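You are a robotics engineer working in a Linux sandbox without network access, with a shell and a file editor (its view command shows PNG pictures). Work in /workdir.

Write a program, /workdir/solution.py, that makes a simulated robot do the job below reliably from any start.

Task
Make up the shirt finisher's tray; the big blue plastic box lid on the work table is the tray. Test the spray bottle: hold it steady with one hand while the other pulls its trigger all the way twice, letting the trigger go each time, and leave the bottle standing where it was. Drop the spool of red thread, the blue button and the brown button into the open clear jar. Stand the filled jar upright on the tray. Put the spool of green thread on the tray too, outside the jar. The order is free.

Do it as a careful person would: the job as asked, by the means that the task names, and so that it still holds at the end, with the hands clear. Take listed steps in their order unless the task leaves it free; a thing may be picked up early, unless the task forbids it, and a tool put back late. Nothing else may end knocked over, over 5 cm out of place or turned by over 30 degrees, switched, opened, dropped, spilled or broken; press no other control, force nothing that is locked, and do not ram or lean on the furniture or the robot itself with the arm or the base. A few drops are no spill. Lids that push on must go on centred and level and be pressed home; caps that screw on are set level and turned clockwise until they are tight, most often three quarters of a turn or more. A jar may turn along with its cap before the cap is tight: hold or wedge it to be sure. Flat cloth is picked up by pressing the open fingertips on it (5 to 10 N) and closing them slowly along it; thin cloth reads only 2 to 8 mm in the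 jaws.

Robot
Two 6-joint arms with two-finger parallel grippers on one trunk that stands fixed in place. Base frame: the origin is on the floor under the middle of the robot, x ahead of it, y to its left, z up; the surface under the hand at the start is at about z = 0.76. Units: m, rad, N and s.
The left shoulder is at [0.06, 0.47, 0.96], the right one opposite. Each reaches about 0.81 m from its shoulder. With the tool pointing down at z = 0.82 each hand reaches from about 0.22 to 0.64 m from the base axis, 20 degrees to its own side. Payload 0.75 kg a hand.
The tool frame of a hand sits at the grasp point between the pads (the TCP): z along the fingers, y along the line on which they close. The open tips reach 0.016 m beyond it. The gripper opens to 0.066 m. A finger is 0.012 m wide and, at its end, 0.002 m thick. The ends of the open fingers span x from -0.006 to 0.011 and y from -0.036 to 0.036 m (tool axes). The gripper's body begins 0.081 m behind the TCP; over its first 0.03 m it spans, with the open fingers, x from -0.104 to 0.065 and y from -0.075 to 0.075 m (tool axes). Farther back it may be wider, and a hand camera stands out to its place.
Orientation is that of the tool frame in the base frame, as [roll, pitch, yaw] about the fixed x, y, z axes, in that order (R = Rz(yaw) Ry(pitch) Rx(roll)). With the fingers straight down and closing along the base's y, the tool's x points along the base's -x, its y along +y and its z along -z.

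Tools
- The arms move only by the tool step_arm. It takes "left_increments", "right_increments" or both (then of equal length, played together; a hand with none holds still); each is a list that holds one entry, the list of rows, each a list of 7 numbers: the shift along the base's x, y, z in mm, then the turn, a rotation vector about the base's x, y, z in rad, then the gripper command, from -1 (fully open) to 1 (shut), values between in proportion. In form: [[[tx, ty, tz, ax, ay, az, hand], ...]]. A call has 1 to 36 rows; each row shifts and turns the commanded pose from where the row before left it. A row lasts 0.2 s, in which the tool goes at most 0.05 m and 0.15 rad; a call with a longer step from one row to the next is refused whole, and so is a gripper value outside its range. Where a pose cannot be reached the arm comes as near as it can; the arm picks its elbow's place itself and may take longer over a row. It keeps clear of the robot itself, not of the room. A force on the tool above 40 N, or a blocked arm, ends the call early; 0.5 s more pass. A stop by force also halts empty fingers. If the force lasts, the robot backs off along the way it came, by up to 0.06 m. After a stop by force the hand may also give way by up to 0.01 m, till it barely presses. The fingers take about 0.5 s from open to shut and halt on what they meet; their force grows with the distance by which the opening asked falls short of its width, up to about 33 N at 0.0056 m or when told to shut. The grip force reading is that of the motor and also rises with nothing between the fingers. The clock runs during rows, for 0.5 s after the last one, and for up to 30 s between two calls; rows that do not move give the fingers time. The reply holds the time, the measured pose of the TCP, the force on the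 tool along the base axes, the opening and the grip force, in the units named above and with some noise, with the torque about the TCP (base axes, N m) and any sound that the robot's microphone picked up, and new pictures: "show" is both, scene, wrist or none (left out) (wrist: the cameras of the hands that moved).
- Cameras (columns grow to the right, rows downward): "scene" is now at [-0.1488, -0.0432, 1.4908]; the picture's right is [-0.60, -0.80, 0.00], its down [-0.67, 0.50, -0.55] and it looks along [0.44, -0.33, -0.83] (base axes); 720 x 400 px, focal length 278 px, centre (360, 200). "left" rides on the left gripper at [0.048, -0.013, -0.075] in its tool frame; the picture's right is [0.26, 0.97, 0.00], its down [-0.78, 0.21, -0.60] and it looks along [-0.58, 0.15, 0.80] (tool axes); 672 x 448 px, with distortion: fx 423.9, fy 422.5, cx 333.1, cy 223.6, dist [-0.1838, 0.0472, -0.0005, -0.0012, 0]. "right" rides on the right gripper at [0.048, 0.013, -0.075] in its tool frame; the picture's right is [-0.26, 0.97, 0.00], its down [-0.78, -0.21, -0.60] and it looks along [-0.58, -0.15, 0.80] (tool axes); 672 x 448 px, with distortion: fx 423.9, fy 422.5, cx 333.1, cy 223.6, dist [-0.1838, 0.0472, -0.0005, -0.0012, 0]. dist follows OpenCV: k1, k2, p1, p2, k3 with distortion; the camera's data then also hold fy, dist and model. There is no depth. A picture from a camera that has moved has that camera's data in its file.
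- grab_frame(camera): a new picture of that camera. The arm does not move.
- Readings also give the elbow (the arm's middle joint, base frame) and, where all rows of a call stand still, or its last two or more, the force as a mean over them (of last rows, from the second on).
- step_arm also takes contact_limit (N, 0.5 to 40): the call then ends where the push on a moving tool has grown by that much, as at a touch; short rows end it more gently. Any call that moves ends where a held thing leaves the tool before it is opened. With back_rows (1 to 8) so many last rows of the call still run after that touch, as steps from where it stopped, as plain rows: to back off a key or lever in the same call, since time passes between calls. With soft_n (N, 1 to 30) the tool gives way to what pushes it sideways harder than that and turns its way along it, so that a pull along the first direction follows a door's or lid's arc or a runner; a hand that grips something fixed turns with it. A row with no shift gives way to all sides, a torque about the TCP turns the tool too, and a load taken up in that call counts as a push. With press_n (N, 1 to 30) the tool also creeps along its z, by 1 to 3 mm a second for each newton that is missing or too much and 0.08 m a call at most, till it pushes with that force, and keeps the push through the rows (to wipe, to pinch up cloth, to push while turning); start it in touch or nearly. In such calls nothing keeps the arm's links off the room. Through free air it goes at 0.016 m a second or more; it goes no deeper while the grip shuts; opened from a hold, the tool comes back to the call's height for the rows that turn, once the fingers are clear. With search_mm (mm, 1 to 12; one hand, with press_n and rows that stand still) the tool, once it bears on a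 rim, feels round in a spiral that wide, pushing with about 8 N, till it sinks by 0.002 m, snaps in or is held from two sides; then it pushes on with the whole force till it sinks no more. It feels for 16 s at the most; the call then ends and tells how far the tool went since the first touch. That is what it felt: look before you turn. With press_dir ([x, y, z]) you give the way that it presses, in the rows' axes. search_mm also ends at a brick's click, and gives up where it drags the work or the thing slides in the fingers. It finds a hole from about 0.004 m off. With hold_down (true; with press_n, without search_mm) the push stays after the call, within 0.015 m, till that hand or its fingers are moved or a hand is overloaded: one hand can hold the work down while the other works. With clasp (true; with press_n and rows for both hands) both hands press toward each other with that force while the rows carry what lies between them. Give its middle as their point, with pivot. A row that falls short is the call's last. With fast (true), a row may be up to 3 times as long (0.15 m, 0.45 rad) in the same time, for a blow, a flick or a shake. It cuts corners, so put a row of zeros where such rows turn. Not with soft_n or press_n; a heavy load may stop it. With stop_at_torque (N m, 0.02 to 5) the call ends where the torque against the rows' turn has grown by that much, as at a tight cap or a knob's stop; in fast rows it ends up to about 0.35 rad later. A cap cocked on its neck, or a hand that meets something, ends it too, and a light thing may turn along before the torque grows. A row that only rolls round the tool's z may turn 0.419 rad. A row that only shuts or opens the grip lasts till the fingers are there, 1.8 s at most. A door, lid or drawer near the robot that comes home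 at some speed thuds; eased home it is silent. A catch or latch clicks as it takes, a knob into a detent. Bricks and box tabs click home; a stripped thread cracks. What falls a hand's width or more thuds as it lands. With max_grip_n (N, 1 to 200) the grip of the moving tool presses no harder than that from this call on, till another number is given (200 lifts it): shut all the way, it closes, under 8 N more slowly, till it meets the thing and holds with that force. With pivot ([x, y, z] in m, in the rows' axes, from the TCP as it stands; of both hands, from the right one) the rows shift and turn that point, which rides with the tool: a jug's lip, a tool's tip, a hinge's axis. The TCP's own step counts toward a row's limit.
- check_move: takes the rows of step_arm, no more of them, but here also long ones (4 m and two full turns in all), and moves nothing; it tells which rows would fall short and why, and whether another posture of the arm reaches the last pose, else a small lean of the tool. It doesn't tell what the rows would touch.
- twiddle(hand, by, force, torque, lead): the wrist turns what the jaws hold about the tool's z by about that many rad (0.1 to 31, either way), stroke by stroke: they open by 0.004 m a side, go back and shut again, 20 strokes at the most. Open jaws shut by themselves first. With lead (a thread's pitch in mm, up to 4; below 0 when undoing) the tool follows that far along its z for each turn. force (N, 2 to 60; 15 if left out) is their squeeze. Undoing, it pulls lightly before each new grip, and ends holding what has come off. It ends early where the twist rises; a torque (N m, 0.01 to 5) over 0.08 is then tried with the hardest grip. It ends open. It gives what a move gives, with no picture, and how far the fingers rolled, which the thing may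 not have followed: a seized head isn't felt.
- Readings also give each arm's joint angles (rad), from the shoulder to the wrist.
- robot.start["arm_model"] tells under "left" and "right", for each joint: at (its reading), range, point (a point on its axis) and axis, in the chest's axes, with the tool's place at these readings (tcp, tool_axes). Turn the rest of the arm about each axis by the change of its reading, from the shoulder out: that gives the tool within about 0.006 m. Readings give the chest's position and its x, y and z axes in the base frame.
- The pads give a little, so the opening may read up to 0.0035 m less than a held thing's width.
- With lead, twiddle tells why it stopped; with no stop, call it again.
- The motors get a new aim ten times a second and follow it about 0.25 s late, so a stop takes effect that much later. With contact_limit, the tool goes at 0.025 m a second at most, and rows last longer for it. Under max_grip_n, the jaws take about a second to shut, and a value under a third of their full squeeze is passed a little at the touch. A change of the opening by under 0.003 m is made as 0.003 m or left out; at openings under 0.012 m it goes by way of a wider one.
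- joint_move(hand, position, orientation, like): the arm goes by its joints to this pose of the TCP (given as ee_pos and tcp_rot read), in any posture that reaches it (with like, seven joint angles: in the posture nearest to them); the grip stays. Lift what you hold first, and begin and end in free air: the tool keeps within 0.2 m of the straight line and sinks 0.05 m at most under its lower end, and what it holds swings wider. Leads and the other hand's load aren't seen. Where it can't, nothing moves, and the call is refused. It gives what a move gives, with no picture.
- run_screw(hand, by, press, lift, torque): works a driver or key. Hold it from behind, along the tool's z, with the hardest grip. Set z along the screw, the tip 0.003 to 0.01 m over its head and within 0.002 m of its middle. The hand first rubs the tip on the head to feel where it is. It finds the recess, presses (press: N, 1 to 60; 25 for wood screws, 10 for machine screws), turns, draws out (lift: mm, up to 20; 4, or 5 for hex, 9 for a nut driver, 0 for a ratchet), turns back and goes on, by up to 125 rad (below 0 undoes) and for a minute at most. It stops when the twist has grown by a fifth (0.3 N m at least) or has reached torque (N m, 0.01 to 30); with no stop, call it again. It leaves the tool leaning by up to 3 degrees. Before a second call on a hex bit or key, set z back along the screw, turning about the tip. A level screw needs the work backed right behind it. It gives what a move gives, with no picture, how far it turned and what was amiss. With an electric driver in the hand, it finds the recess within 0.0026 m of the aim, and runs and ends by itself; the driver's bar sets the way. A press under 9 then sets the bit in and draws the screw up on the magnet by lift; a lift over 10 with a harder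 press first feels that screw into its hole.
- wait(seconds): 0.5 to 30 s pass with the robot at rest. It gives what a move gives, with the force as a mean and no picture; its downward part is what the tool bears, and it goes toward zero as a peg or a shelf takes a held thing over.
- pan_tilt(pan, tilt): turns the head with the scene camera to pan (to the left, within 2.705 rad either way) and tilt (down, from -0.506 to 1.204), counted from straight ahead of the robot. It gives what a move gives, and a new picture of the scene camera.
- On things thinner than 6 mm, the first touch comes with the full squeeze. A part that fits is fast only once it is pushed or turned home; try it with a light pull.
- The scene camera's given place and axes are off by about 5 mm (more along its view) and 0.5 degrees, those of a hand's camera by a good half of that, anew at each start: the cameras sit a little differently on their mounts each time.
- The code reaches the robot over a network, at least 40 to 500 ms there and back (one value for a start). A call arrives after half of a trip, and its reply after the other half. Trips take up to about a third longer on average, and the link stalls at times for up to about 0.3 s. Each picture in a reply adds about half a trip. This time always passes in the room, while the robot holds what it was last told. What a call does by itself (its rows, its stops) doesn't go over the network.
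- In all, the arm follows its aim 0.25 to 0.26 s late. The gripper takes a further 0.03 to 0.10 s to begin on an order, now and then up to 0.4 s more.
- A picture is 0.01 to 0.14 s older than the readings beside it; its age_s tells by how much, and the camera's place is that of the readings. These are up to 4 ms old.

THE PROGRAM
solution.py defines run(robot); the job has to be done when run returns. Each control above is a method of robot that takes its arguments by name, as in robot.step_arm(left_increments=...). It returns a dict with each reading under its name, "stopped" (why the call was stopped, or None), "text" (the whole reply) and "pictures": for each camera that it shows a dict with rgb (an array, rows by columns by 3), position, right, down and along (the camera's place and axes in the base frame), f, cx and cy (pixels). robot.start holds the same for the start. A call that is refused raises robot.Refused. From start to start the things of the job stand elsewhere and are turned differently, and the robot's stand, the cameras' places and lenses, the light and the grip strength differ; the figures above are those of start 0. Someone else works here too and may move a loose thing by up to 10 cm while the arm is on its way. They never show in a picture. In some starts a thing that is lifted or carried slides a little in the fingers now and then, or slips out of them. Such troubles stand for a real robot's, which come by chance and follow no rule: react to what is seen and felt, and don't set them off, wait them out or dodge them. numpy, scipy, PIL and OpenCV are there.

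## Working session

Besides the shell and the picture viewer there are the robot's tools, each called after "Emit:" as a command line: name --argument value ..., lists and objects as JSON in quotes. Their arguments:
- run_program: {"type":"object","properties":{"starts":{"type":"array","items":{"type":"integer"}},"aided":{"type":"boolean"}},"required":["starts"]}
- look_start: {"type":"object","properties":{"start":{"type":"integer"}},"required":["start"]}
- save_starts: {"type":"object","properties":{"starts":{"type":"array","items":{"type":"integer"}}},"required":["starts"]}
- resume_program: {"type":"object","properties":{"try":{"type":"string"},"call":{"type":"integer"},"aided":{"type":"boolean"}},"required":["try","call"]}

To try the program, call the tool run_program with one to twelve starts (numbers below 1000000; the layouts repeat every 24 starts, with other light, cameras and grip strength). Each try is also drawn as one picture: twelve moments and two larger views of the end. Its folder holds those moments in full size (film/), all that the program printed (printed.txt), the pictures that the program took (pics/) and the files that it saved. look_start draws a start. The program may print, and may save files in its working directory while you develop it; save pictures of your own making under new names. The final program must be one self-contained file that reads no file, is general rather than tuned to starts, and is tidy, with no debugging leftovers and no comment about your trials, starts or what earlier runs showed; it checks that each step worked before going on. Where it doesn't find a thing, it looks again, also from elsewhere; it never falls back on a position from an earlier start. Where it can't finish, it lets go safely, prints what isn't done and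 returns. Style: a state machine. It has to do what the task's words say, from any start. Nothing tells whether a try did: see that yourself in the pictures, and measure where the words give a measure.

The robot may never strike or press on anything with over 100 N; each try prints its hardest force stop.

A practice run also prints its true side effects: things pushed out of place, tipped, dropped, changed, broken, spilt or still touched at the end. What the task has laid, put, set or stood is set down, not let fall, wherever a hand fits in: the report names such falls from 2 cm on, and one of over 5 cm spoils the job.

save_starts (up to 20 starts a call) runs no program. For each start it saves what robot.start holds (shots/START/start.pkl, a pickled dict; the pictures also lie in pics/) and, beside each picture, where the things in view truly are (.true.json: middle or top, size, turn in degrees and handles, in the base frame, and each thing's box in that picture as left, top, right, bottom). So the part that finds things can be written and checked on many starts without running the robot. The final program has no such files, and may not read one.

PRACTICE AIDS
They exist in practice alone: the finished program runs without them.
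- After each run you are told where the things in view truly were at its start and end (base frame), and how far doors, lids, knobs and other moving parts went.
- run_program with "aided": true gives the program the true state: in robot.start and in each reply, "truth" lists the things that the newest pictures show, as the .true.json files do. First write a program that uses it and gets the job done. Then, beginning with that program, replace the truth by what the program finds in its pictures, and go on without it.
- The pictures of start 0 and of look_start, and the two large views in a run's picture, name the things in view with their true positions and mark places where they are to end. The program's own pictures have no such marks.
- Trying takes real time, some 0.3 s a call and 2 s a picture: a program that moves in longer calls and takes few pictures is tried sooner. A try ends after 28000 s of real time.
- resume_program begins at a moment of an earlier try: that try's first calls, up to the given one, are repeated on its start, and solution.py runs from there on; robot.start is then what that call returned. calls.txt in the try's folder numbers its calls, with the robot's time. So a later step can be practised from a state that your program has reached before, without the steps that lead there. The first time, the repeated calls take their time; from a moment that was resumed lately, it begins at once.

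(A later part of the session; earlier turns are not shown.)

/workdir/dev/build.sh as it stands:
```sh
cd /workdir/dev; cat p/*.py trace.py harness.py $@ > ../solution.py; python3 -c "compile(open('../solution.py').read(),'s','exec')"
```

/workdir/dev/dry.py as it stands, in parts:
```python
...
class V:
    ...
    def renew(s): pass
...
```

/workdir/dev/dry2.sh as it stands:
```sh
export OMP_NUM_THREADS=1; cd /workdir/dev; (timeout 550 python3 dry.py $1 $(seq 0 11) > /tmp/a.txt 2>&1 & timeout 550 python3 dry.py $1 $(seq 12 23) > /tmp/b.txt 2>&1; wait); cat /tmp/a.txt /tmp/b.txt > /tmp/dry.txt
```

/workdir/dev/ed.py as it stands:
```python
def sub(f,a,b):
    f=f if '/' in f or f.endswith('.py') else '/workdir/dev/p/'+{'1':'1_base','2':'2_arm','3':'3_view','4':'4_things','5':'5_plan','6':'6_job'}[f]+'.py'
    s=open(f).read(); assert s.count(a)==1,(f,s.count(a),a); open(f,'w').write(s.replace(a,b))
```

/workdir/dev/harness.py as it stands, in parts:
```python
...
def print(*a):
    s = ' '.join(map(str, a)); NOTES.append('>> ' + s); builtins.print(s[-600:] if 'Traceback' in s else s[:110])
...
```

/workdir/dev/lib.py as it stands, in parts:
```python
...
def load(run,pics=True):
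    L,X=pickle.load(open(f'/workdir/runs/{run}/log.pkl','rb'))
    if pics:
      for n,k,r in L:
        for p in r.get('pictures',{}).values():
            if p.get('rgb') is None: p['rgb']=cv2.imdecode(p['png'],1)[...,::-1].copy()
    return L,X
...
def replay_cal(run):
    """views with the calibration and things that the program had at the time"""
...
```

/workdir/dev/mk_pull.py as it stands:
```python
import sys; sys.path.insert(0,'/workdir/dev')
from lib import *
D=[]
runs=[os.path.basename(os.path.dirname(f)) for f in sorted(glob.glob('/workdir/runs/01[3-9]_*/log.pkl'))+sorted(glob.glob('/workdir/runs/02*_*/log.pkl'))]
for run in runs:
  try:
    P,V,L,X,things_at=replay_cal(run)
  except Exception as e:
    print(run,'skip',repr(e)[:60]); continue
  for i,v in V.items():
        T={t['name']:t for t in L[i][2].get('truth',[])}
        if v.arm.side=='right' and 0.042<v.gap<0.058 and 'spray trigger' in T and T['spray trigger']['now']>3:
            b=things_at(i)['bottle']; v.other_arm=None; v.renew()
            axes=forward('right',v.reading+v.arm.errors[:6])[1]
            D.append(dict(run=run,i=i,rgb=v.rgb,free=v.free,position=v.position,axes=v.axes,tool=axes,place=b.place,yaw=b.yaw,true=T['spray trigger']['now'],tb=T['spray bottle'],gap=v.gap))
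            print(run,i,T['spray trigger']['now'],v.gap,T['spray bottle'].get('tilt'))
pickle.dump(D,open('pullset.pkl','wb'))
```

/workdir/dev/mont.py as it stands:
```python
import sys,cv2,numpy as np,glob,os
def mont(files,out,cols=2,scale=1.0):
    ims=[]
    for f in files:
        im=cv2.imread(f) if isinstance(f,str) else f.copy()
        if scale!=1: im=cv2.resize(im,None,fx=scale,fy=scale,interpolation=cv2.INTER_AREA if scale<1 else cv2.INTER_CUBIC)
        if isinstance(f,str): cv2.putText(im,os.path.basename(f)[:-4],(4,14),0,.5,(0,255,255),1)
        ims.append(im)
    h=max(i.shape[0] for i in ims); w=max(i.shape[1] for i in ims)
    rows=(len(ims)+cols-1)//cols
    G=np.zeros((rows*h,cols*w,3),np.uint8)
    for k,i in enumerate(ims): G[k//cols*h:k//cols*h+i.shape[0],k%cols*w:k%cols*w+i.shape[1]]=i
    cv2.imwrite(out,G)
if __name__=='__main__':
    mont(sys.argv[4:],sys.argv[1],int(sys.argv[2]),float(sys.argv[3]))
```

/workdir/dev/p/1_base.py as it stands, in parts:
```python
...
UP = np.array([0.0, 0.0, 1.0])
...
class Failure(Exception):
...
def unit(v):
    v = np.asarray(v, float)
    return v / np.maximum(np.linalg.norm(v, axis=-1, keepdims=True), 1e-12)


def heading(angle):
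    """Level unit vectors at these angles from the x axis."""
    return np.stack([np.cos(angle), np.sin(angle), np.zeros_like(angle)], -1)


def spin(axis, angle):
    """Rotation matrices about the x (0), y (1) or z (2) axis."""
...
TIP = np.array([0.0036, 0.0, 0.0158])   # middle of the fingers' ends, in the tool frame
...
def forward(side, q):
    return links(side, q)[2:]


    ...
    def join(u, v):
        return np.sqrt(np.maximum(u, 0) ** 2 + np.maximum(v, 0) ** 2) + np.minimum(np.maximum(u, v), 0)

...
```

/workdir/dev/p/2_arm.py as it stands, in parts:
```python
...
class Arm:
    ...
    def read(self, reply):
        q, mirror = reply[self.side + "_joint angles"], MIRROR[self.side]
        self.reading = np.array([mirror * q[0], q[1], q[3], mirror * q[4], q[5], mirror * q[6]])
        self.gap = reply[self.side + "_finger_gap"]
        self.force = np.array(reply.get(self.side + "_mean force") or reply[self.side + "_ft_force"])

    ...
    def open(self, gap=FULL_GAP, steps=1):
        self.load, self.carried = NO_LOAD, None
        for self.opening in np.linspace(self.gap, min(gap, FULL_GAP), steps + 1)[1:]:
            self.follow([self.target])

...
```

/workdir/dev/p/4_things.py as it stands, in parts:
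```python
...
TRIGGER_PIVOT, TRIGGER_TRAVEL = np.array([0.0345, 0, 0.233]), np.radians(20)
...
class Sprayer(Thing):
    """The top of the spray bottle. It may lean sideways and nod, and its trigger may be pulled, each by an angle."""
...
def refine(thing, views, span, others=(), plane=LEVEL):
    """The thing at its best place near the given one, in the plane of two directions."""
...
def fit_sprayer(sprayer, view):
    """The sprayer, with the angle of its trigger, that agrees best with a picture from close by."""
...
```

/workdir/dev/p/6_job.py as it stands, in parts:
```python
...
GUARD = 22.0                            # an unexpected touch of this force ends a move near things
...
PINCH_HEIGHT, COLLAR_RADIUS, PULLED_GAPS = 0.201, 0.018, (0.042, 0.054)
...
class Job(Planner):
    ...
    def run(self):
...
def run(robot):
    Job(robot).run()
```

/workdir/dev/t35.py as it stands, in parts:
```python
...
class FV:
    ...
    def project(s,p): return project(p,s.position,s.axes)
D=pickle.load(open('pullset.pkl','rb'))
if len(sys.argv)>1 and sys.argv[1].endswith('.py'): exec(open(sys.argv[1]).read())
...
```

```bash
cd /workdir/dev; python3 - <<'E'
from lib import *
L,X=load('017_start23',False)
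for i in list(range(236,282)):
    n,k,r=L[i]
    if 'left_ee_pos' in r:
        T={t['name']:t for t in r.get('truth',[])}; b=T.get('spray bottle',{})
        print(i,n[:5],[x[:1] for x in k if 'incr' in x],r['left_ee_pos'],r['left_finger_gap'],r['right_ee_pos'],r['right_finger_gap'],b.get('centre'),b.get('tilt'),(r['stopped'] or '')[:40])
E
```

```text
236 step_ ['l'] [0.3963, -0.1149, 0.9165] 0.066 [0.2977, -0.4892, 1.1328] 0.0448 [0.41, -0.11, 0.86] 0 
237 step_ ['l'] [0.3945, -0.1132, 0.9098] 0.066 [0.2977, -0.4892, 1.1328] 0.0448 [0.41, -0.11, 0.86] 0 
238 step_ ['l'] [0.3945, -0.1142, 0.9107] 0.066 [0.2977, -0.4892, 1.1328] 0.0448 [0.41, -0.11, 0.86] 0 
239 step_ ['l'] [0.3939, -0.1132, 0.9085] 0.066 [0.2977, -0.4892, 1.1328] 0.0448 [0.41, -0.11, 0.86] 0 
240 step_ ['l'] [0.3951, -0.1126, 0.9078] 0.066 [0.2977, -0.4892, 1.1328] 0.0448 [0.41, -0.11, 0.86] 0 
241 step_ ['l'] [0.3971, -0.1137, 0.9121] 0.066 [0.2977, -0.4892, 1.1328] 0.0448 [0.41, -0.11, 0.86] 0 
242 step_ ['l'] [0.397, -0.1137, 0.9122] 0.066 [0.2977, -0.4892, 1.1328] 0.0448 [0.41, -0.11, 0.86] 0 
243 step_ ['l'] [0.3969, -0.1135, 0.9115] 0.0582 [0.2977, -0.4892, 1.1328] 0.0448 [0.41, -0.11, 0.86] 0 
244 step_ ['r'] [0.3969, -0.1135, 0.9115] 0.0582 [0.2977, -0.4891, 1.1329] 0.0658 [0.41, -0.11, 0.86] 0 
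245 step_ ['r'] [0.3969, -0.1135, 0.9115] 0.0582 [0.5457, -0.5085, 1.1223] 0.0658 [0.41, -0.11, 0.86] 0 
246 joint [] [0.3969, -0.1135, 0.9115] 0.0582 [0.6005, -0.4145, 1.0941] 0.0658 [0.41, -0.11, 0.86] 0 
247 step_ ['r'] [0.3969, -0.1135, 0.9115] 0.0582 [0.4211, -0.2142, 0.9672] 0.0658 [0.41, -0.11, 0.86] 0 
249 step_ ['r'] [0.3969, -0.1135, 0.9115] 0.0582 [0.4157, -0.1644, 0.9661] 0.0658 [0.41, -0.11, 0.86] 0 
251 step_ ['r'] [0.3977, -0.1126, 0.9117] 0.0582 [0.4095, -0.1246, 0.966] 0.0658 [0.411, -0.11, 0.86] 1 
252 step_ ['r'] [0.3977, -0.1127, 0.9115] 0.0582 [0.4085, -0.1235, 0.9603] 0.066 [0.411, -0.11, 0.86] 0 
253 step_ ['r'] [0.3975, -0.1129, 0.9115] 0.0582 [0.4083, -0.1237, 0.96] 0.066 [0.411, -0.11, 0.86] 0 
254 step_ ['r'] [0.3975, -0.1129, 0.9115] 0.0582 [0.4083, -0.1238, 0.9599] 0.066 [0.411, -0.11, 0.86] 0 
255 step_ ['r'] [0.3967, -0.114, 0.9115] 0.0582 [0.4093, -0.1245, 0.9603] 0.0622 [0.411, -0.111, 0.86] 0 
256 step_ ['r'] [0.3962, -0.1144, 0.9115] 0.0582 [0.4104, -0.1247, 0.9608] 0.0578 [0.41, -0.111, 0.86] 0 
257 step_ ['r'] [0.3959, -0.1147, 0.9115] 0.0582 [0.4124, -0.1249, 0.9611] 0.0532 [0.41, -0.112, 0.86] 0 
258 step_ ['r'] [0.396, -0.1147, 0.9115] 0.0582 [0.4133, -0.1246, 0.9617] 0.0508 [0.41, -0.112, 0.86] 0 
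259 step_ ['r'] [0.396, -0.1147, 0.9115] 0.0582 [0.4133, -0.1246, 0.9617] 0.0508 [0.41, -0.112, 0.86] 0 
260 step_ ['r'] [0.396, -0.1147, 0.9115] 0.0582 [0.4133, -0.1246, 0.9617] 0.0508 [0.41, -0.112, 0.86] 0 
262 step_ ['r'] [0.3975, -0.1138, 0.9118] 0.0582 [0.4119, -0.1251, 0.9609] 0.0578 [0.411, -0.111, 0.86] 0 
263 step_ ['r'] [0.397, -0.1145, 0.9118] 0.0581 [0.4088, -0.1265, 0.9601] 0.0626 [0.411, -0.112, 0.86] 0 
264 step_ ['r'] [0.3975, -0.1142, 0.9118] 0.0581 [0.4078, -0.1266, 0.9597] 0.066 [0.411, -0.111, 0.86] 0 
265 step_ ['r'] [0.3976, -0.114, 0.9116] 0.0581 [0.408, -0.126, 0.9626] 0.066 [0.411, -0.111, 0.86] 0 
266 step_ ['r'] [0.3975, -0.114, 0.9116] 0.0581 [0.4102, -0.1256, 0.9643] 0.066 [0.411, -0.111, 0.86] 0 
267 step_ ['r'] [0.3978, -0.1139, 0.9117] 0.0581 [0.4106, -0.1257, 0.965] 0.066 [0.411, -0.111, 0.86] 0 
268 step_ ['r'] [0.3942, -0.1157, 0.9135] 0.0582 [0.421, -0.2141, 0.9673] 0.066 [0.409, -0.109, 0.862] 6 
270 step_ ['r'] [0.3942, -0.1157, 0.9135] 0.0582 [0.4204, -0.2149, 0.9686] 0.066 [0.409, -0.109, 0.862] 6 
271 step_ ['r'] [0.3942, -0.1157, 0.9135] 0.0582 [0.4184, -0.2154, 0.97] 0.066 [0.409, -0.109, 0.862] 6 
272 step_ ['r'] [0.3942, -0.1157, 0.9135] 0.0582 [0.412, -0.1649, 0.9725] 0.066 [0.409, -0.109, 0.862] 6 
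273 step_ ['r'] [0.3942, -0.1157, 0.9135] 0.0582 [0.4121, -0.1641, 0.971] 0.066 [0.409, -0.109, 0.862] 6 
274 step_ ['r'] [0.3942, -0.1157, 0.9135] 0.0582 [0.4118, -0.1645, 0.9695] 0.066 [0.409, -0.109, 0.862] 6 
276 step_ ['r'] [0.3942, -0.1157, 0.9135] 0.0582 [0.4121, -0.1642, 0.9684] 0.066 [0.409, -0.109, 0.862] 6 
277 step_ ['r'] [0.3942, -0.1157, 0.9135] 0.0582 [0.4121, -0.1642, 0.9684] 0.066 [0.409, -0.109, 0.862] 6 
278 step_ ['r'] [0.3942, -0.1157, 0.9135] 0.0582 [0.4121, -0.1642, 0.9684] 0.066 [0.409, -0.109, 0.862] 6 
279 step_ ['r'] [0.3942, -0.1157, 0.9135] 0.0582 [0.4213, -0.2356, 0.97] 0.066 [0.409, -0.109, 0.862] 6 
280 step_ ['r'] [0.3942, -0.1157, 0.9135] 0.0582 [0.4212, -0.2358, 0.97] 0.066 [0.409, -0.109, 0.862] 6 
281 step_ ['l'] [0.3947, -0.1147, 0.9112] 0.0611 [0.4212, -0.2358, 0.97] 0.066 [0.41, -0.099, 0.86] 0 
```

```bash
cd /workdir/dev; cat pv.py; grep -n grab ../runs/017_start15/calls.txt | awk '$1+0>255' | cut -c1-60 | head -20; grep explored ../runs/01[67]_start15/notes.txt ../runs/017_start2[012]/notes.txt
```

```text
import sys; sys.path.insert(0,'/workdir/dev')
from lib import *
run=sys.argv[1]; cols=int(sys.argv[2]); sc=float(sys.argv[3]); idx=[int(x) for x in sys.argv[4:]]
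L,X=load(run,False); ims=[]
for i in idx:
    for c,p in L[i][2]['pictures'].items():
        im=cv2.imdecode(p['png'],1); cv2.putText(im,f'{i} {c}',(5,25),0,.9,(0,255,255),2); ims.append(im)
mont(ims,'/workdir/dev/m.png',cols,sc)
258:258 618.1 s grab_frame
262:262 624.6 s grab_frame
276:276 645.5 s grab_frame
299:299 696.9 s grab_frame
304:304 716.8 s grab_frame
307:307 722.9 s grab_frame
321:321 753.2 s grab_frame
325:325 759.6 s grab_frame
338:338 779.2 s grab_frame
361:361 833.2 s grab_frame
366:366 852.0 s grab_frame
368:368 856.7 s grab_frame
380:380 882.7 s grab_frame
383:383 887.7 s grab_frame
393:393 903.4 s grab_frame
401:401 917.4 s grab_frame
409:409 929.0 s grab_frame
419:419 945.2 s grab_frame
437:437 987.3 s grab_frame
../runs/016_start15/notes.txt:46 explored [ 1.3 -0.1  0.2 -3.2 -0.8  1.4] [-1.4 -1.5  1.1] | [ 0.1 -0.3 -0.4  0.1  1.4 -0.2] [1.  1.4 4.6]
../runs/017_start15/notes.txt:44 explored [ 1.4 -0.2  0.2 -3.2 -0.8  1.4] [-2.1 -0.7  1.4] | [ 0.1  0.1 -0.6  0.2  1.5 -0.3] [ 3.5 -2.3  1.6]
../runs/017_start20/notes.txt:41 explored [-0.3 -0.3  0.3 -0.7 -0.1  2.2] [-1.3 -3.   0.2] | [-0.7 -0.1 -0.3  0.6 -1.6  2.6] [-3.   1.1  1.1]
../runs/017_start21/notes.txt:50 explored [-0.9 -0.2  0.2  2.6  1.8 -0.5] [ 1.9 -0.   0.5] | [-0.4  0.1  0.   1.7  2.1 -0.6] [-0.1 -1.5  1.2]
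../runs/017_start22/notes.txt:51 explored [ 1.5  0.1  0.4 -3.  -1.5  1.8] [-2.3 -2.6  3.5] | [ 1.4  0.   0.4 -2.5  0.9  3.7] [-1.8 -0.1  8.8]
```

```bash
cd /workdir/dev; python3 pv.py 017_start15 3 0.8 262 276 338 393 419 383
```

```text
(no output)
```

View /workdir/dev/m.png

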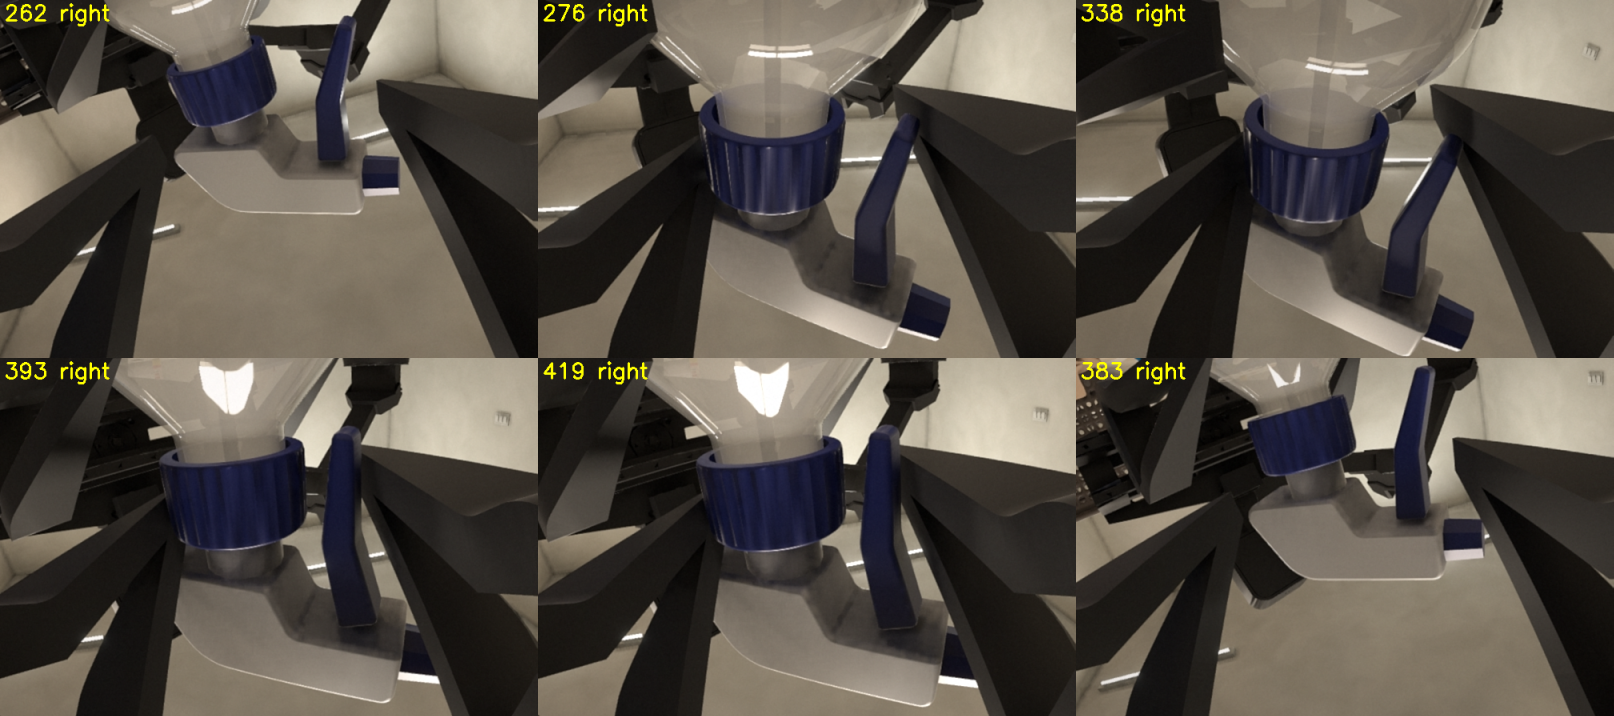

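```bash
cd /workdir/dev; python3 - <<'E'
s=open('mk_pull.py').read()
s=s.replace("D.append(dict(","hist=[]\n            for j in range(i-7,i):\n                r=L[j][2]; T2={t['name']:t for t in r.get('truth',[])}\n                if 'spray trigger' in T2 and 'right_grasp_force' in r: hist.append((T2['spray trigger']['now'],r['right_grasp_force'],T2['spray bottle'].get('tilt')))\n            D.append(dict(hist=hist,tcp=forward('right',v.reading+v.arm.errors[:6])[0],")
open('mk_pull.py','w').write(s)
E
python3 mk_pull.py >/dev/null; cat > t36.py <<'E'
from t35 import *
def geo(d):
    v=FV(d)
    s=fit_sprayer(refine(Sprayer(d['place'],d['yaw'],pull=TRIGGER_TRAVEL),[v],0.008,plane=np.array([UP,unit(d['tool'][:,1]*[1,1,0])])),v)
    R=spin(2,s.yaw)@spin(0,s.lean)@spin(1,s.nod); loc=lambda p:(p-s.pivot)@R+TRIGGER_PIVOT
    T=d['tool']; fr=np.sign(T[:,1]@heading(s.yaw)); c=d['tcp']+T@(TIP-[0,0,0.008])
    f,b=loc(c+fr*d['gap']/2*T[:,1])*1000,loc(c-fr*d['gap']/2*T[:,1])*1000
    z=T[:,2]@R
    return '%-11s %d true %.1f/%.1f gap %.1f front %s back %s roll %.0f skew %.0f tilt %.0f | %s'%(d['run'][2:],d['i'],d['true'],np.degrees(s.pull),d['gap']*1e3,f.round(),b.round(),np.degrees(np.arctan2(b[2]-f[2],d['gap']*1e3)),np.degrees(np.arctan2(z[0],abs(z[1]))),np.degrees(np.arcsin(z[2])),' '.join('%.0f:%.0f'%h[:2] for h in d['hist'][1:6])+' t%s'%d['hist'][-1][2])
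import multiprocessing as mp
cv2.setNumThreads(1)
with mp.get_context('fork').Pool(2) as p: print('\n'.join(p.map(geo,D)))
E
OMP_NUM_THREADS=1 python3 t36.py | tr -s ' ' | sed 's/\. / /g;s/\.\]/]/g;s/_start/s/'
```

```text
3s2 267 true 19.3/16.6 gap 51.0 front [ 36 -8 195] back [-11 12 194] roll -2 skew -23 tilt -16 | 5:10 10:11 14:21 19:31 19:31 t1
3s4 130 true 15.1/16.3 gap 52.4 front [ 35 -11 196] back [-16 4 198] roll 2 skew -18 tilt -19 | 4:8 9:11 13:18 15:28 15:29 t1
3s4 196 true 15.3/14.5 gap 52.4 front [ 35 -11 197] back [-13 10 197] roll 0 skew -24 tilt -20 | 5:8 9:12 13:18 15:28 15:28 t1
3s4 248 true 16.4/17.2 gap 52.1 front [ 34 -11 194] back [-15 8 195] roll 1 skew -21 tilt -9 | 5:7 10:11 13:21 16:27 16:27 t1
4s0 85 true 20.0/21.6 gap 51.1 front [ 30 -10 188] back [-17 6 201] roll 14 skew -19 tilt -0 | 10:11 12:11 18:13 20:33 20:33 t0
4s0 107 true 20.0/22.0 gap 49.9 front [ 30 -9 193] back [-16 8 200] roll 9 skew -20 tilt -0 | 7:9 10:7 16:10 20:20 20:31 t0
4s0 130 true 20.0/21.7 gap 51.5 front [ 29 -8 185] back [-17 8 201] roll 18 skew -19 tilt -0 | 10:13 12:11 18:12 20:33 20:33 t0
4s0 154 true 20.0/22.0 gap 49.7 front [ 30 -9 190] back [-16 8 198] roll 9 skew -20 tilt -0 | 8:10 10:10 16:10 20:21 20:33 t0
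4s0 176 true 16.0/17.9 gap 51.5 front [ 26 -15 180] back [-19 5 194] roll 15 skew -23 tilt 2 | 5:6 10:9 14:12 16:33 16:32 t1
4s0 201 true 20.0/21.6 gap 48.8 front [ 25 -16 190] back [-17 7 202] roll 14 skew -29 tilt 1 | 7:11 10:13 15:14 20:22 20:33 t1
4s2 82 true 20.0/20.8 gap 50.0 front [ 29 -13 193] back [-17 4 203] roll 12 skew -22 tilt -10 | 8:7 11:8 17:11 20:24 20:33 t2
4s2 114 true 19.8/20.9 gap 49.0 front [ 27 -15 197] back [-17 6 201] roll 6 skew -27 tilt -11 | 2:4 11:13 14:14 18:20 20:29 t3
4s2 149 true 20.0/20.9 gap 49.2 front [ 23 -18 187] back [-16 7 202] roll 17 skew -35 tilt -6 | 6:6 13:14 16:13 20:19 20:32 t2
4s4 82 true 20.0/21.6 gap 50.9 front [ 30 -11 190] back [-17 5 201] roll 13 skew -20 tilt -9 | 7:8 13:9 16:16 20:23 20:33 t1
4s4 106 true 19.7/20.8 gap 49.8 front [ 29 -13 196] back [-17 6 203] roll 8 skew -24 tilt -9 | 2:9 8:10 14:14 18:22 20:30 t0
4s4 132 true 20.0/22.6 gap 51.7 front [ 30 -10 188] back [-16 8 204] roll 17 skew -25 tilt -10 | 6:8 12:11 17:18 20:27 20:33 t0
4s4 155 true 19.9/21.2 gap 48.6 front [ 27 -13 191] back [-16 7 198] roll 8 skew -26 tilt -9 | 2:10 9:8 14:11 18:21 20:29 t0
5s11 333 true 20.0/21.3 gap 50.8 front [ 31 -8 188] back [-16 7 197] roll 11 skew -22 tilt -21 | 9:6 12:4 20:12 20:30 20:30 t1
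5s11 364 true 20.0/23.1 gap 50.6 front [ 31 -9 192] back [-16 7 200] roll 10 skew -22 tilt -20 | 9:7 14:8 20:28 20:29 20:29 t3
5s12 259 true 20.0/22.0 gap 50.7 front [ 31 -9 190] back [-15 8 203] roll 14 skew -20 tilt 1 | 7:8 12:10 16:13 20:20 20:32 t0
5s12 281 true 20.0/21.3 gap 49.6 front [ 28 -15 193] back [-16 5 204] roll 13 skew -25 tilt 0 | 5:8 11:10 15:13 19:21 20:30 t0
5s5 372 true 20.0/22.0 gap 50.5 front [ 30 -12 194] back [-16 4 207] roll 14 skew -18 tilt 1 | 8:6 13:5 20:14 20:32 20:32 t1
5s5 399 true 20.0/21.9 gap 50.5 front [ 29 -12 190] back [-17 5 202] roll 13 skew -19 tilt 1 | 10:10 14:9 20:17 20:32 20:33 t1
5s6 334 true 20.0/22.0 gap 50.4 front [ 29 -13 192] back [-17 3 205] roll 15 skew -18 tilt 1 | 10:12 12:10 17:15 20:33 20:34 t0
5s6 362 true 20.0/21.9 gap 50.2 front [ 30 -11 192] back [-16 4 205] roll 14 skew -19 tilt 0 | 9:11 11:12 17:13 20:33 20:32 t0
5s9 316 true 20.0/21.9 gap 50.3 front [ 29 -11 191] back [-17 5 203] roll 13 skew -19 tilt 0 | 9:13 11:9 17:12 20:33 20:33 t1
5s9 343 true 20.0/22.2 gap 48.6 front [ 27 -14 192] back [-16 5 205] roll 14 skew -25 tilt -0 | 8:11 11:10 16:13 20:20 20:33 t1
6s10 266 true 20.0/23.4 gap 50.4 front [ 30 -13 192] back [-16 4 202] roll 11 skew -22 tilt -11 | 9:12 11:11 16:14 20:27 20:33 t2
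6s10 289 true 20.0/21.2 gap 49.5 front [ 29 -15 193] back [-15 5 202] roll 10 skew -26 tilt -9 | 6:8 11:8 16:11 20:22 20:32 t3
6s10 348 true 20.0/22.0 gap 49.9 front [ 27 -16 189] back [-17 2 204] roll 17 skew -23 tilt -1 | 9:12 12:10 16:16 20:23 20:32 t1
6s13 252 true 20.0/21.7 gap 51.2 front [ 30 -9 185] back [-17 6 198] roll 15 skew -18 tilt -1 | 11:11 13:10 18:10 20:33 20:33 t0
6s13 279 true 20.0/21.7 gap 51.2 front [ 32 -10 188] back [-16 5 202] roll 15 skew -18 tilt -1 | 10:11 13:10 18:14 20:32 20:32 t1
6s14 254 true 20.0/21.6 gap 50.9 front [ 31 -10 189] back [-17 4 201] roll 13 skew -16 tilt -1 | 10:7 13:4 20:32 20:32 20:32 t1
6s14 279 true 20.0/22.0 gap 50.7 front [ 30 -11 191] back [-17 4 203] roll 13 skew -17 tilt -1 | 11:8 15:9 20:31 20:31 20:31 t1
6s15 263 true 19.1/20.5 gap 51.2 front [ 28 -16 186] back [-18 1 202] roll 18 skew -21 tilt -1 | 7:6 11:12 15:18 19:24 19:25 t3
6s15 297 true 20.0/21.6 gap 50.9 front [ 28 -14 188] back [-17 4 203] roll 17 skew -22 tilt 0 | 6:6 12:10 17:14 20:28 20:28 t3
6s15 355 true 20.0/21.7 gap 50.6 front [ 26 -17 184] back [-17 1 204] roll 21 skew -22 tilt 3 | 7:5 12:11 15:18 20:24 20:23 t5
6s15 419 true 20.0/22.1 gap 48.6 front [ 28 -17 194] back [-17 -2 204] roll 11 skew -19 tilt -1 | 5:7 9:9 14:12 19:17 20:24 t0
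6s16 251 true 20.0/21.9 gap 50.4 front [ 30 -13 190] back [-17 1 202] roll 13 skew -17 tilt -1 | 7:5 15:10 18:8 20:20 20:32 t1
6s16 276 true 20.0/21.8 gap 50.0 front [ 29 -14 192] back [-17 3 204] roll 13 skew -20 tilt -0 | 7:4 14:10 17:8 20:20 20:32 t1
6s17 251 true 20.0/21.8 gap 50.2 front [ 29 -14 190] back [-17 2 203] roll 14 skew -19 tilt -0 | 9:13 11:8 17:16 20:32 20:32 t0
6s17 282 true 20.0/21.5 gap 48.1 front [ 26 -16 194] back [-15 7 204] roll 12 skew -29 tilt 1 | 5:10 10:9 14:14 20:19 20:32 t2
6s19 278 true 20.0/21.2 gap 51.0 front [ 28 -15 189] back [-15 8 203] roll 15 skew -28 tilt -2 | 6:6 12:12 17:16 20:26 20:32 t0
6s19 304 true 20.0/20.6 gap 49.3 front [ 24 -17 188] back [-16 7 202] roll 17 skew -32 tilt -1 | 5:8 10:12 15:16 18:20 20:28 t0
6s8 286 true 20.0/22.2 gap 50.5 front [ 30 -12 189] back [-16 4 202] roll 14 skew -19 tilt -0 | 7:5 12:6 18:11 20:24 20:32 t0
6s8 311 true 20.0/22.1 gap 49.8 front [ 28 -14 190] back [-16 5 204] roll 15 skew -22 tilt 1 | 6:4 11:9 17:10 20:20 20:31 t1
7s10 273 true 20.0/21.2 gap 49.3 front [ 27 -16 190] back [-16 5 203] roll 15 skew -26 tilt 0 | 5:7 11:13 15:17 20:19 20:33 t1
7s10 302 true 20.0/21.9 gap 48.2 front [ 24 -17 190] back [-16 7 202] roll 13 skew -31 tilt 2 | 3:7 8:13 14:17 18:23 20:28 t1
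7s15 276 true 15.8/17.3 gap 53.8 front [ 29 -14 185] back [-18 5 202] roll 18 skew -22 tilt -1 | 5:11 10:18 14:24 15:22 16:25 t2
7s15 338 true 15.8/16.9 gap 53.4 front [ 26 -16 181] back [-19 4 202] roll 21 skew -24 tilt 1 | 5:8 9:14 14:23 16:24 16:23 t3
7s15 393 true 20.0/22.1 gap 49.9 front [ 29 -12 194] back [-17 4 203] roll 11 skew -22 tilt -9 | 7:11 10:12 15:16 20:17 20:27 t0
7s15 419 true 20.0/21.6 gap 49.3 front [ 28 -15 194] back [-17 5 202] roll 9 skew -25 tilt -9 | 7:11 9:12 14:15 19:17 20:26 t1
7s18 280 true 20.0/22.4 gap 48.7 front [ 26 -15 190] back [-16 5 202] roll 14 skew -25 tilt 0 | 6:5 12:11 16:12 20:18 20:30 t2
7s18 310 true 20.0/22.2 gap 47.7 front [ 24 -18 191] back [-16 5 203] roll 14 skew -29 tilt 3 | 2:9 8:8 14:10 19:20 20:27 t3
7s20 250 true 20.0/22.3 gap 50.4 front [ 29 -11 191] back [-17 4 203] roll 14 skew -18 tilt -0 | 9:10 17:13 18:10 20:33 20:33 t1
7s20 274 true 20.0/22.4 gap 48.6 front [ 26 -15 192] back [-16 5 204] roll 14 skew -25 tilt 0 | 5:4 10:5 20:25 20:20 20:32 t2
7s21 260 true 20.0/22.0 gap 50.3 front [ 29 -13 191] back [-17 4 204] roll 14 skew -20 tilt 1 | 6:5 12:11 16:13 20:22 20:31 t1
7s21 294 true 20.0/22.4 gap 49.0 front [ 26 -17 189] back [-17 3 202] roll 14 skew -25 tilt 2 | 5:5 10:11 16:12 20:18 20:30 t1
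7s22 290 true 20.0/22.0 gap 50.6 front [ 31 -9 190] back [-16 7 202] roll 14 skew -19 tilt -1 | 6:5 14:12 17:12 20:24 20:33 t1
7s22 315 true 20.0/22.2 gap 50.6 front [ 30 -10 189] back [-16 7 201] roll 14 skew -20 tilt -1 | 7:8 12:9 17:13 20:23 20:33 t0
7s23 261 true 20.0/21.7 gap 50.8 front [ 30 -12 189] back [-16 5 203] roll 15 skew -19 tilt -1 | 7:10 12:16 18:18 20:33 20:33 t0
7s23 334 true 20.0/22.2 gap 50.3 front [ 30 -7 185] back [-16 9 197] roll 14 skew -20 tilt -2 | 8:10 13:10 17:15 20:32 20:32 t0
```

```bash
cd /workdir/dev; python3 - <<'E'
from lib import *
L,X=load('017_start18',False)
for i in list(range(187,196))+list(range(204,210))+list(range(214,232)):
    n,k,r=L[i]
    if 'left_ee_pos' in r:
        T={t['name']:t for t in r.get('truth',[])}; b=T.get('spray bottle',{})
        print(i,n[:5],[x[:1] for x in k if 'incr' in x],k.get('contact_limit'),r['right_ee_pos'],r['right_ft_force'],b.get('centre'),b.get('tilt'),(r['stopped'] or '')[:30])
E
grep -A8 "^214" ../runs/017_start18/notes.txt | cut -c1-120|tail -9
```

```text
187 step_ ['r'] None [0.4564, 0.0321, 1.0794] [-12.7, -24.9, -9.2] [0.41, -0.06, 0.86] 0 
188 step_ ['r'] None [0.3579, 0.0151, 0.8536] [2.3, 2.5, 3.7] [0.41, -0.06, 0.86] 0 
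190 step_ ['r'] None [0.36, 0.0128, 0.8462] [-1.0, 1.0, 3.6] [0.41, -0.06, 0.86] 0 
191 step_ ['r'] 22.0 [0.3805, 0.0061, 0.8167] [0.6, 1.1, -0.5] [0.41, -0.06, 0.86] 0 stopped in row 9 (right hand):
192 step_ ['l'] None [0.3804, 0.0061, 0.8167] [0.5, -0.4, -0.4] [0.41, -0.06, 0.86] 0 
193 step_ ['r'] None [0.3799, 0.0053, 0.8161] [-5.2, -12.1, -2.5] [0.41, -0.06, 0.86] 0 
194 step_ ['r'] None [0.3802, 0.0054, 0.8163] [-3.1, -7.7, -0.3] [0.41, -0.06, 0.86] 0 
195 step_ ['r'] None [0.3804, 0.0053, 0.8164] [-3.7, -8.3, 0.1] [0.41, -0.06, 0.86] 0 
204 step_ ['r'] None [0.3599, 0.0134, 0.851] [-0.7, 2.6, 4.6] [0.41, -0.06, 0.86] 0 
206 step_ ['r'] None [0.3624, 0.013, 0.8487] [0.6, 4.3, 4.5] [0.41, -0.06, 0.86] 0 
207 step_ ['r'] 22.0 [0.3636, 0.0109, 0.8392] [2.0, 4.7, -1.5] [0.41, -0.06, 0.86] 0 stopped in row 4 (right hand):
208 step_ ['l'] None [0.3636, 0.0109, 0.8392] [1.5, 5.0, -1.5] [0.41, -0.06, 0.86] 0 
209 step_ ['r'] None [0.3637, 0.0111, 0.8384] [0.3, 0.6, -0.5] [0.41, -0.06, 0.86] 0 
215 step_ ['r'] None [0.3097, -0.1301, 1.1011] [13.1, 14.1, 9.5] [0.41, -0.06, 0.86] 0 
217 step_ ['r'] None [0.309, -0.1292, 1.1001] [12.9, 13.9, 8.8] [0.41, -0.06, 0.86] 0 
218 step_ ['r'] None [0.343, -0.0526, 1.0472] [-10.6, -15.5, -6.8] [0.41, -0.06, 0.86] 0 
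219 step_ ['r'] None [0.3258, -0.0237, 0.9398] [-9.9, -23.1, -3.8] [0.41, -0.06, 0.86] 0 
220 step_ ['r'] None [0.3606, 0.013, 0.8527] [-8.7, -23.2, 1.7] [0.41, -0.06, 0.86] 0 
222 step_ ['r'] None [0.3639, 0.014, 0.8507] [-4.8, -10.6, 3.3] [0.41, -0.06, 0.86] 0 
223 step_ ['r'] 22.0 [0.3834, 0.0089, 0.817] [-11.2, -22.0, 4.1] [0.41, -0.06, 0.86] 0 
225 step_ ['r'] None [0.3856, 0.0086, 0.8145] [-10.2, -22.4, 3.1] [0.41, -0.06, 0.86] 0 
226 step_ ['r'] 22.0 [0.398, 0.0052, 0.7937] [-11.2, -22.5, 3.3] [0.41, -0.06, 0.86] 0 
227 step_ ['r'] None [0.3993, 0.0063, 0.7941] [-7.5, -14.1, 5.0] [0.41, -0.06, 0.86] 0 
228 step_ ['r'] None [0.3984, 0.0056, 0.834] [-0.1, -0.7, -7.4] [0.41, -0.06, 0.86] 0 
230 step_ ['r'] None [0.3608, -0.0141, 0.835] [10.5, 25.6, -7.1] [0.41, -0.06, 0.86] 0 
231 step_ ['r'] None [0.3363, -0.0453, 0.8365] [8.9, 22.4, -6.3] [0.41, -0.06, 0.86] 0 
214 confirm jar r sh1.00 e1.01 c0.00 [ 0.4 -1.8]
216 confirm green spool r sh1.00 e1.52 c0.77 [-0.6 -1.9]
216 hold green spool right 165 -32 [ 1.21  0.87  0.99 -0.58  1.27 -1.5 ] 1.85
221 confirm green spool r sh1.00 e1.46 c0.83 [0.7 1.9]
224 confirm green spool r sh1.00 e1.56 c0.96 [-0.2  0.2]
226 at err [0.6 0.5 1. ] F [-11.2 -22.5   3.3] gap 0.0519
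227 shut err [2.  1.8 0.9] F [ -7.89 -15.38   4.09] gap 0.0233
229 inhand green spool [-1.1  1.   0. ] e1.70 c0.96 s1.00
229 inhand green spool [-1.1  1.   0. ] e1.70 c0.96 s1.00
```

```bash
cd /workdir/dev; cat > t37.py <<'E'
import sys; sys.path.insert(0,'/workdir/dev')
from lib import *
D=pickle.load(open('pullset.pkl','rb'))
def job(run):
    P,V,L,X,things_at=replay_cal(run); out=[]
    for d in D:
        if d['run']!=run: continue
        res=[]
        for i in (max(j for j in V if j<d['i']),d['i']):
            v=V[i]; v.other_arm=None; v.renew(); b=things_at(i)['bottle']
            tcp,T=forward('right',v.reading+v.arm.errors[:6])
            g=refine(Sprayer(b.place,b.yaw,pull=TRIGGER_TRAVEL*(i==d['i'])),[v],0.008,plane=np.array([UP,unit(T[:,1]*[1,1,0])]))
            s=fit_sprayer(g,v)
            mid=lambda s:(s.pivot+(np.array([0,0,.2])-TRIGGER_PIVOT)@(spin(2,s.yaw)@spin(0,s.lean)@spin(1,s.nod)).T)
            res.append('nod %4.1f lean %4.1f yaw %3.0f pull %4.1f d %s'%(*np.degrees([s.nod,s.lean,s.yaw%(2*np.pi),s.pull]),((mid(s)-mid(g))@T*1000).round()))
        out.append('%s %d | %s | %s'%(run[2:],d['i'],*res))
    return '\n'.join(out)
import multiprocessing as mp
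cv2.setNumThreads(1)
with mp.get_context('fork').Pool(2) as p: print('\n'.join(p.map(job,sorted({d['run'] for d in D if d['run']>'016'}))))
E
OMP_NUM_THREADS=1 python3 t37.py | sed 's/_start/s/'
```

```text
6s10 266 | nod  2.0 lean -2.9 yaw 208 pull -1.6 d [-1. -1.  1.] | nod  1.9 lean -0.3 yaw 209 pull 23.4 d [ 1.  0. -1.]
6s10 289 | nod  5.1 lean -0.6 yaw 211 pull -2.2 d [-1.  1.  1.] | nod  1.9 lean  1.4 yaw 213 pull 21.2 d [ 2. -0. -2.]
6s10 348 | nod  0.0 lean -0.6 yaw 219 pull  0.1 d [ 1. -0. -3.] | nod -2.1 lean -1.5 yaw 219 pull 22.0 d [ 2.  2. -3.]
6s13 252 | nod -1.7 lean  0.3 yaw 206 pull  0.8 d [-1. -1.  2.] | nod -0.7 lean -1.0 yaw 206 pull 21.7 d [-1.  1.  1.]
6s13 279 | nod -1.8 lean  0.2 yaw 207 pull  1.1 d [-1. -1.  3.] | nod -0.6 lean -1.0 yaw 205 pull 21.7 d [-2.  1.  1.]
6s14 254 | nod -1.6 lean  0.6 yaw 208 pull  0.9 d [-0. -1.  1.] | nod  0.5 lean -0.4 yaw 206 pull 21.6 d [ 0.  0. -1.]
6s14 279 | nod -0.9 lean  1.2 yaw 207 pull  1.3 d [-0. -1.  1.] | nod  0.0 lean -0.7 yaw 207 pull 22.0 d [-0.  0. -0.]
6s15 263 | nod -2.2 lean  0.0 yaw 206 pull  1.5 d [ 2.  1. -2.] | nod -2.9 lean -1.4 yaw 210 pull 20.5 d [ 9.  2. -3.]
6s15 297 | nod -2.0 lean -1.4 yaw 211 pull -0.4 d [ 1.  0. -1.] | nod -3.6 lean -0.8 yaw 211 pull 21.6 d [ 6.  2. -1.]
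6s15 355 | nod -0.2 lean -0.2 yaw 210 pull  0.4 d [ 1.  1. -3.] | nod -4.7 lean  1.4 yaw 214 pull 21.7 d [ 8.  3. -4.]
6s15 419 | nod -0.4 lean -0.2 yaw 215 pull  0.4 d [ 3.  0. -7.] | nod -0.4 lean -0.9 yaw 215 pull 22.1 d [ 7.  2. -8.]
6s16 251 | nod  0.9 lean -0.9 yaw 207 pull -0.2 d [ 1.  0. -2.] | nod  0.6 lean -0.6 yaw 208 pull 21.9 d [ 4.  2. -4.]
6s16 276 | nod  0.8 lean  0.1 yaw 210 pull  0.2 d [ 1.  0. -2.] | nod  0.5 lean -0.3 yaw 210 pull 21.8 d [ 2.  0. -3.]
6s17 251 | nod -2.3 lean -0.1 yaw 205 pull  1.4 d [ 0. -0.  0.] | nod -0.5 lean -0.5 yaw 209 pull 21.8 d [ 1.  1. -3.]
6s17 282 | nod -0.9 lean  1.4 yaw 212 pull  2.3 d [ 0.  0. -1.] | nod  1.2 lean  1.3 yaw 219 pull 21.5 d [ 1.  1. -1.]
6s19 278 | nod  0.3 lean -3.2 yaw 209 pull  0.1 d [-1. -1.  2.] | nod -0.6 lean -2.3 yaw 216 pull 21.2 d [-1. -0.  1.]
6s19 304 | nod  0.3 lean -2.2 yaw 211 pull -0.1 d [-1. -0.  1.] | nod -1.0 lean -2.1 yaw 221 pull 20.6 d [ 1.  0. -2.]
6s8 286 | nod  0.2 lean -0.7 yaw 208 pull  0.5 d [ 0. -0. -1.] | nod -0.5 lean -0.1 yaw 205 pull 22.2 d [ 0.  0. -1.]
6s8 311 | nod  0.1 lean -0.3 yaw 207 pull  0.4 d [-0. -0. -0.] | nod -2.1 lean  0.1 yaw 209 pull 22.1 d [ 3.  2. -1.]
7s10 273 | nod -2.0 lean -0.4 yaw 204 pull  0.8 d [-1. -1.  2.] | nod -0.6 lean  0.1 yaw 212 pull 21.2 d [ 1.  2. -2.]
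7s10 302 | nod  0.2 lean -1.0 yaw 214 pull  2.1 d [ 0.  0. -0.] | nod -0.7 lean  1.0 yaw 218 pull 21.9 d [ 1. -0. -2.]
7s15 276 | nod -0.8 lean  0.7 yaw 208 pull  1.5 d [ 1.  0. -1.] | nod -2.4 lean -1.2 yaw 209 pull 17.3 d [ 6.  1. -1.]
7s15 338 | nod -1.1 lean  0.3 yaw 210 pull  1.8 d [ 1.  0. -3.] | nod -3.3 lean  0.3 yaw 213 pull 16.9 d [ 8.  2. -3.]
7s15 393 | nod  0.4 lean -0.9 yaw 213 pull  1.0 d [ 1. -0. -1.] | nod -1.2 lean  0.2 yaw 215 pull 22.1 d [ 2.  0. -2.]
7s15 419 | nod  1.9 lean -1.8 yaw 215 pull  1.1 d [ 0.  1. -2.] | nod  0.2 lean  0.3 yaw 219 pull 21.6 d [ 2.  2. -3.]
7s18 280 | nod -1.9 lean  0.6 yaw 206 pull  1.2 d [ 1.  0. -1.] | nod -0.6 lean  0.3 yaw 214 pull 22.4 d [ 2.  2. -3.]
7s18 310 | nod  0.0 lean  0.7 yaw 217 pull  1.4 d [ 1.  1. -2.] | nod -2.1 lean  2.6 yaw 218 pull 22.2 d [ 2.  2. -3.]
7s20 250 | nod -1.6 lean  0.4 yaw 206 pull  1.2 d [ 0. -1.  0.] | nod -0.0 lean -0.3 yaw 206 pull 22.3 d [ 2.  1. -2.]
7s20 274 | nod  0.3 lean  0.4 yaw 210 pull  0.7 d [ 0. -0. -1.] | nod -0.6 lean  0.2 yaw 213 pull 22.4 d [ 2.  1. -2.]
7s21 260 | nod  0.4 lean -0.9 yaw 208 pull  0.0 d [ 0. -1. -1.] | nod -0.5 lean  0.7 yaw 209 pull 22.0 d [ 2.  1. -2.]
7s21 294 | nod  0.6 lean -0.4 yaw 210 pull  0.9 d [ 0. -0. -1.] | nod -1.7 lean  1.2 yaw 214 pull 22.4 d [ 3.  1. -4.]
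7s22 290 | nod  0.4 lean -0.8 yaw 209 pull  0.1 d [-1. -0.  1.] | nod -0.1 lean -0.6 yaw 207 pull 22.0 d [-3.  1.  1.]
7s22 315 | nod  1.0 lean -1.1 yaw 209 pull  0.3 d [-2. -0.  3.] | nod -0.4 lean -1.0 yaw 208 pull 22.2 d [-2.  1.  2.]
7s23 261 | nod -1.8 lean  0.5 yaw 206 pull  0.8 d [-1. -1.  1.] | nod -0.7 lean -0.8 yaw 208 pull 21.7 d [ 0.  1. -0.]
7s23 334 | nod  0.9 lean  0.1 yaw 211 pull -0.7 d [-2. -0.  3.] | nod -1.1 lean -1.4 yaw 209 pull 22.2 d [-2.  1.  1.]
```

```bash
cd /workdir/dev; python3 - <<'E'
from ed import sub
sub('6','PINCH_HEIGHT, COLLAR_RADIUS, PULLED_GAPS = 0.201, 0.018','PINCH_HEIGHT, COLLAR_RADIUS, PULLED_GAPS = 0.2015, 0.018')
sub('6','(0.09, 0.04), (0.24, 0.3, 0.18)','(0.09, 0.04), (0.2, 0.15, 0.26)')
sub('6','''        as they set off, and on a level way."""
        start = forward(arm.side, arm.target)[0]
''','''        as they set off and on a level way; since it may do so elsewhere too, a repeated step bears more."""
        start, limit = forward(arm.side, arm.target)[0], min(GUARD + 6 * self.setbacks[self.step], 34)
''')
sub('6','contact_limit=GUARD)','contact_limit=limit)')
E
sh build.sh; sh dry2.sh 1; grep -c "job is done" /tmp/dry.txt; grep -v "job is done" /tmp/dry.txt | cut -c1-500; grep -h "^>> " ../runs/01[1-7]_*/notes.txt | sed 's/[0-9.]\+/N/g' | cut -c1-110 | sort | uniq -c | sort -rn
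```

```text
24
     39 >> spray test: a move of the right arm was refused: -N is not a number from -N to N
     36 >> cpu N
     25 >> The job is doneN
     18 >> spray test: the jar is no longer where it was
     12 >> spray test: the right arm stopped in row N (right hand): the held thing left the tool; the commanded pose i
      7 >> Not done: spray test
      6 >> spray test: the trigger is not where it should be
      6 >> spray test: it is no longer where it was
      5 >> bottle: the right hand touched something on its way
      4 >> spray test: the trigger went only N degrees
      4 >> spray test: the trigger did not go to its stop (opening N m)
      4 >> spray test: the right hand touched something on its way
      4 >> blue button: it is no longer where it was
      3 >> spray test: the fingers did not bear on the trigger as they should (opening N m)
      3 >> red spool: the jar is no longer where it was
      3 >> looking: the left arm did not get where it was sent
      3 >> looking: no way found to do: brown button
      3 >> Traceback (most recent call last):
      2 >> the trigger is not where it should be
      2 >> spray test: the right arm stopped in row N (right hand): the arm was blocked (hand on the other arm); the c
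      2 >> red spool: it is no longer where it was
      2 >> red spool: it has slid in the fingers
      2 >> looking: not found: bottle
      2 >> jar: it is no longer where it was
      2 >> green spool: the right hand touched something on its way
      2 >> green spool: it has slid in the fingers
      2 >> brown button: the right arm stopped in row N (right hand): the held thing left the tool; the commanded pose
      2 >> brown button: it is no longer where it was
      1 >> spray test: the right arm stopped in row N (right hand): the force on the tool passed its limit at N N (the
      1 >> spray test: the left hand touched something on its way
      1 >> spray test: it has slipped out of the fingers
      1 >> looking: the right arm did not get where it was sent
      1 >> jar: it has slid in the fingers
      1 >> green spool: it is no longer where it was
      1 >> brown button: the fingers did not get hold of it (opening N m)
      1 >> bottle: the right arm stopped in row N (right hand): the held thing left the tool; the commanded pose is no
      1 >> blue button: the right arm stopped in row N (right hand): the held thing left the tool; the commanded pose 
      1 >> Not done: brown button, bottle
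```

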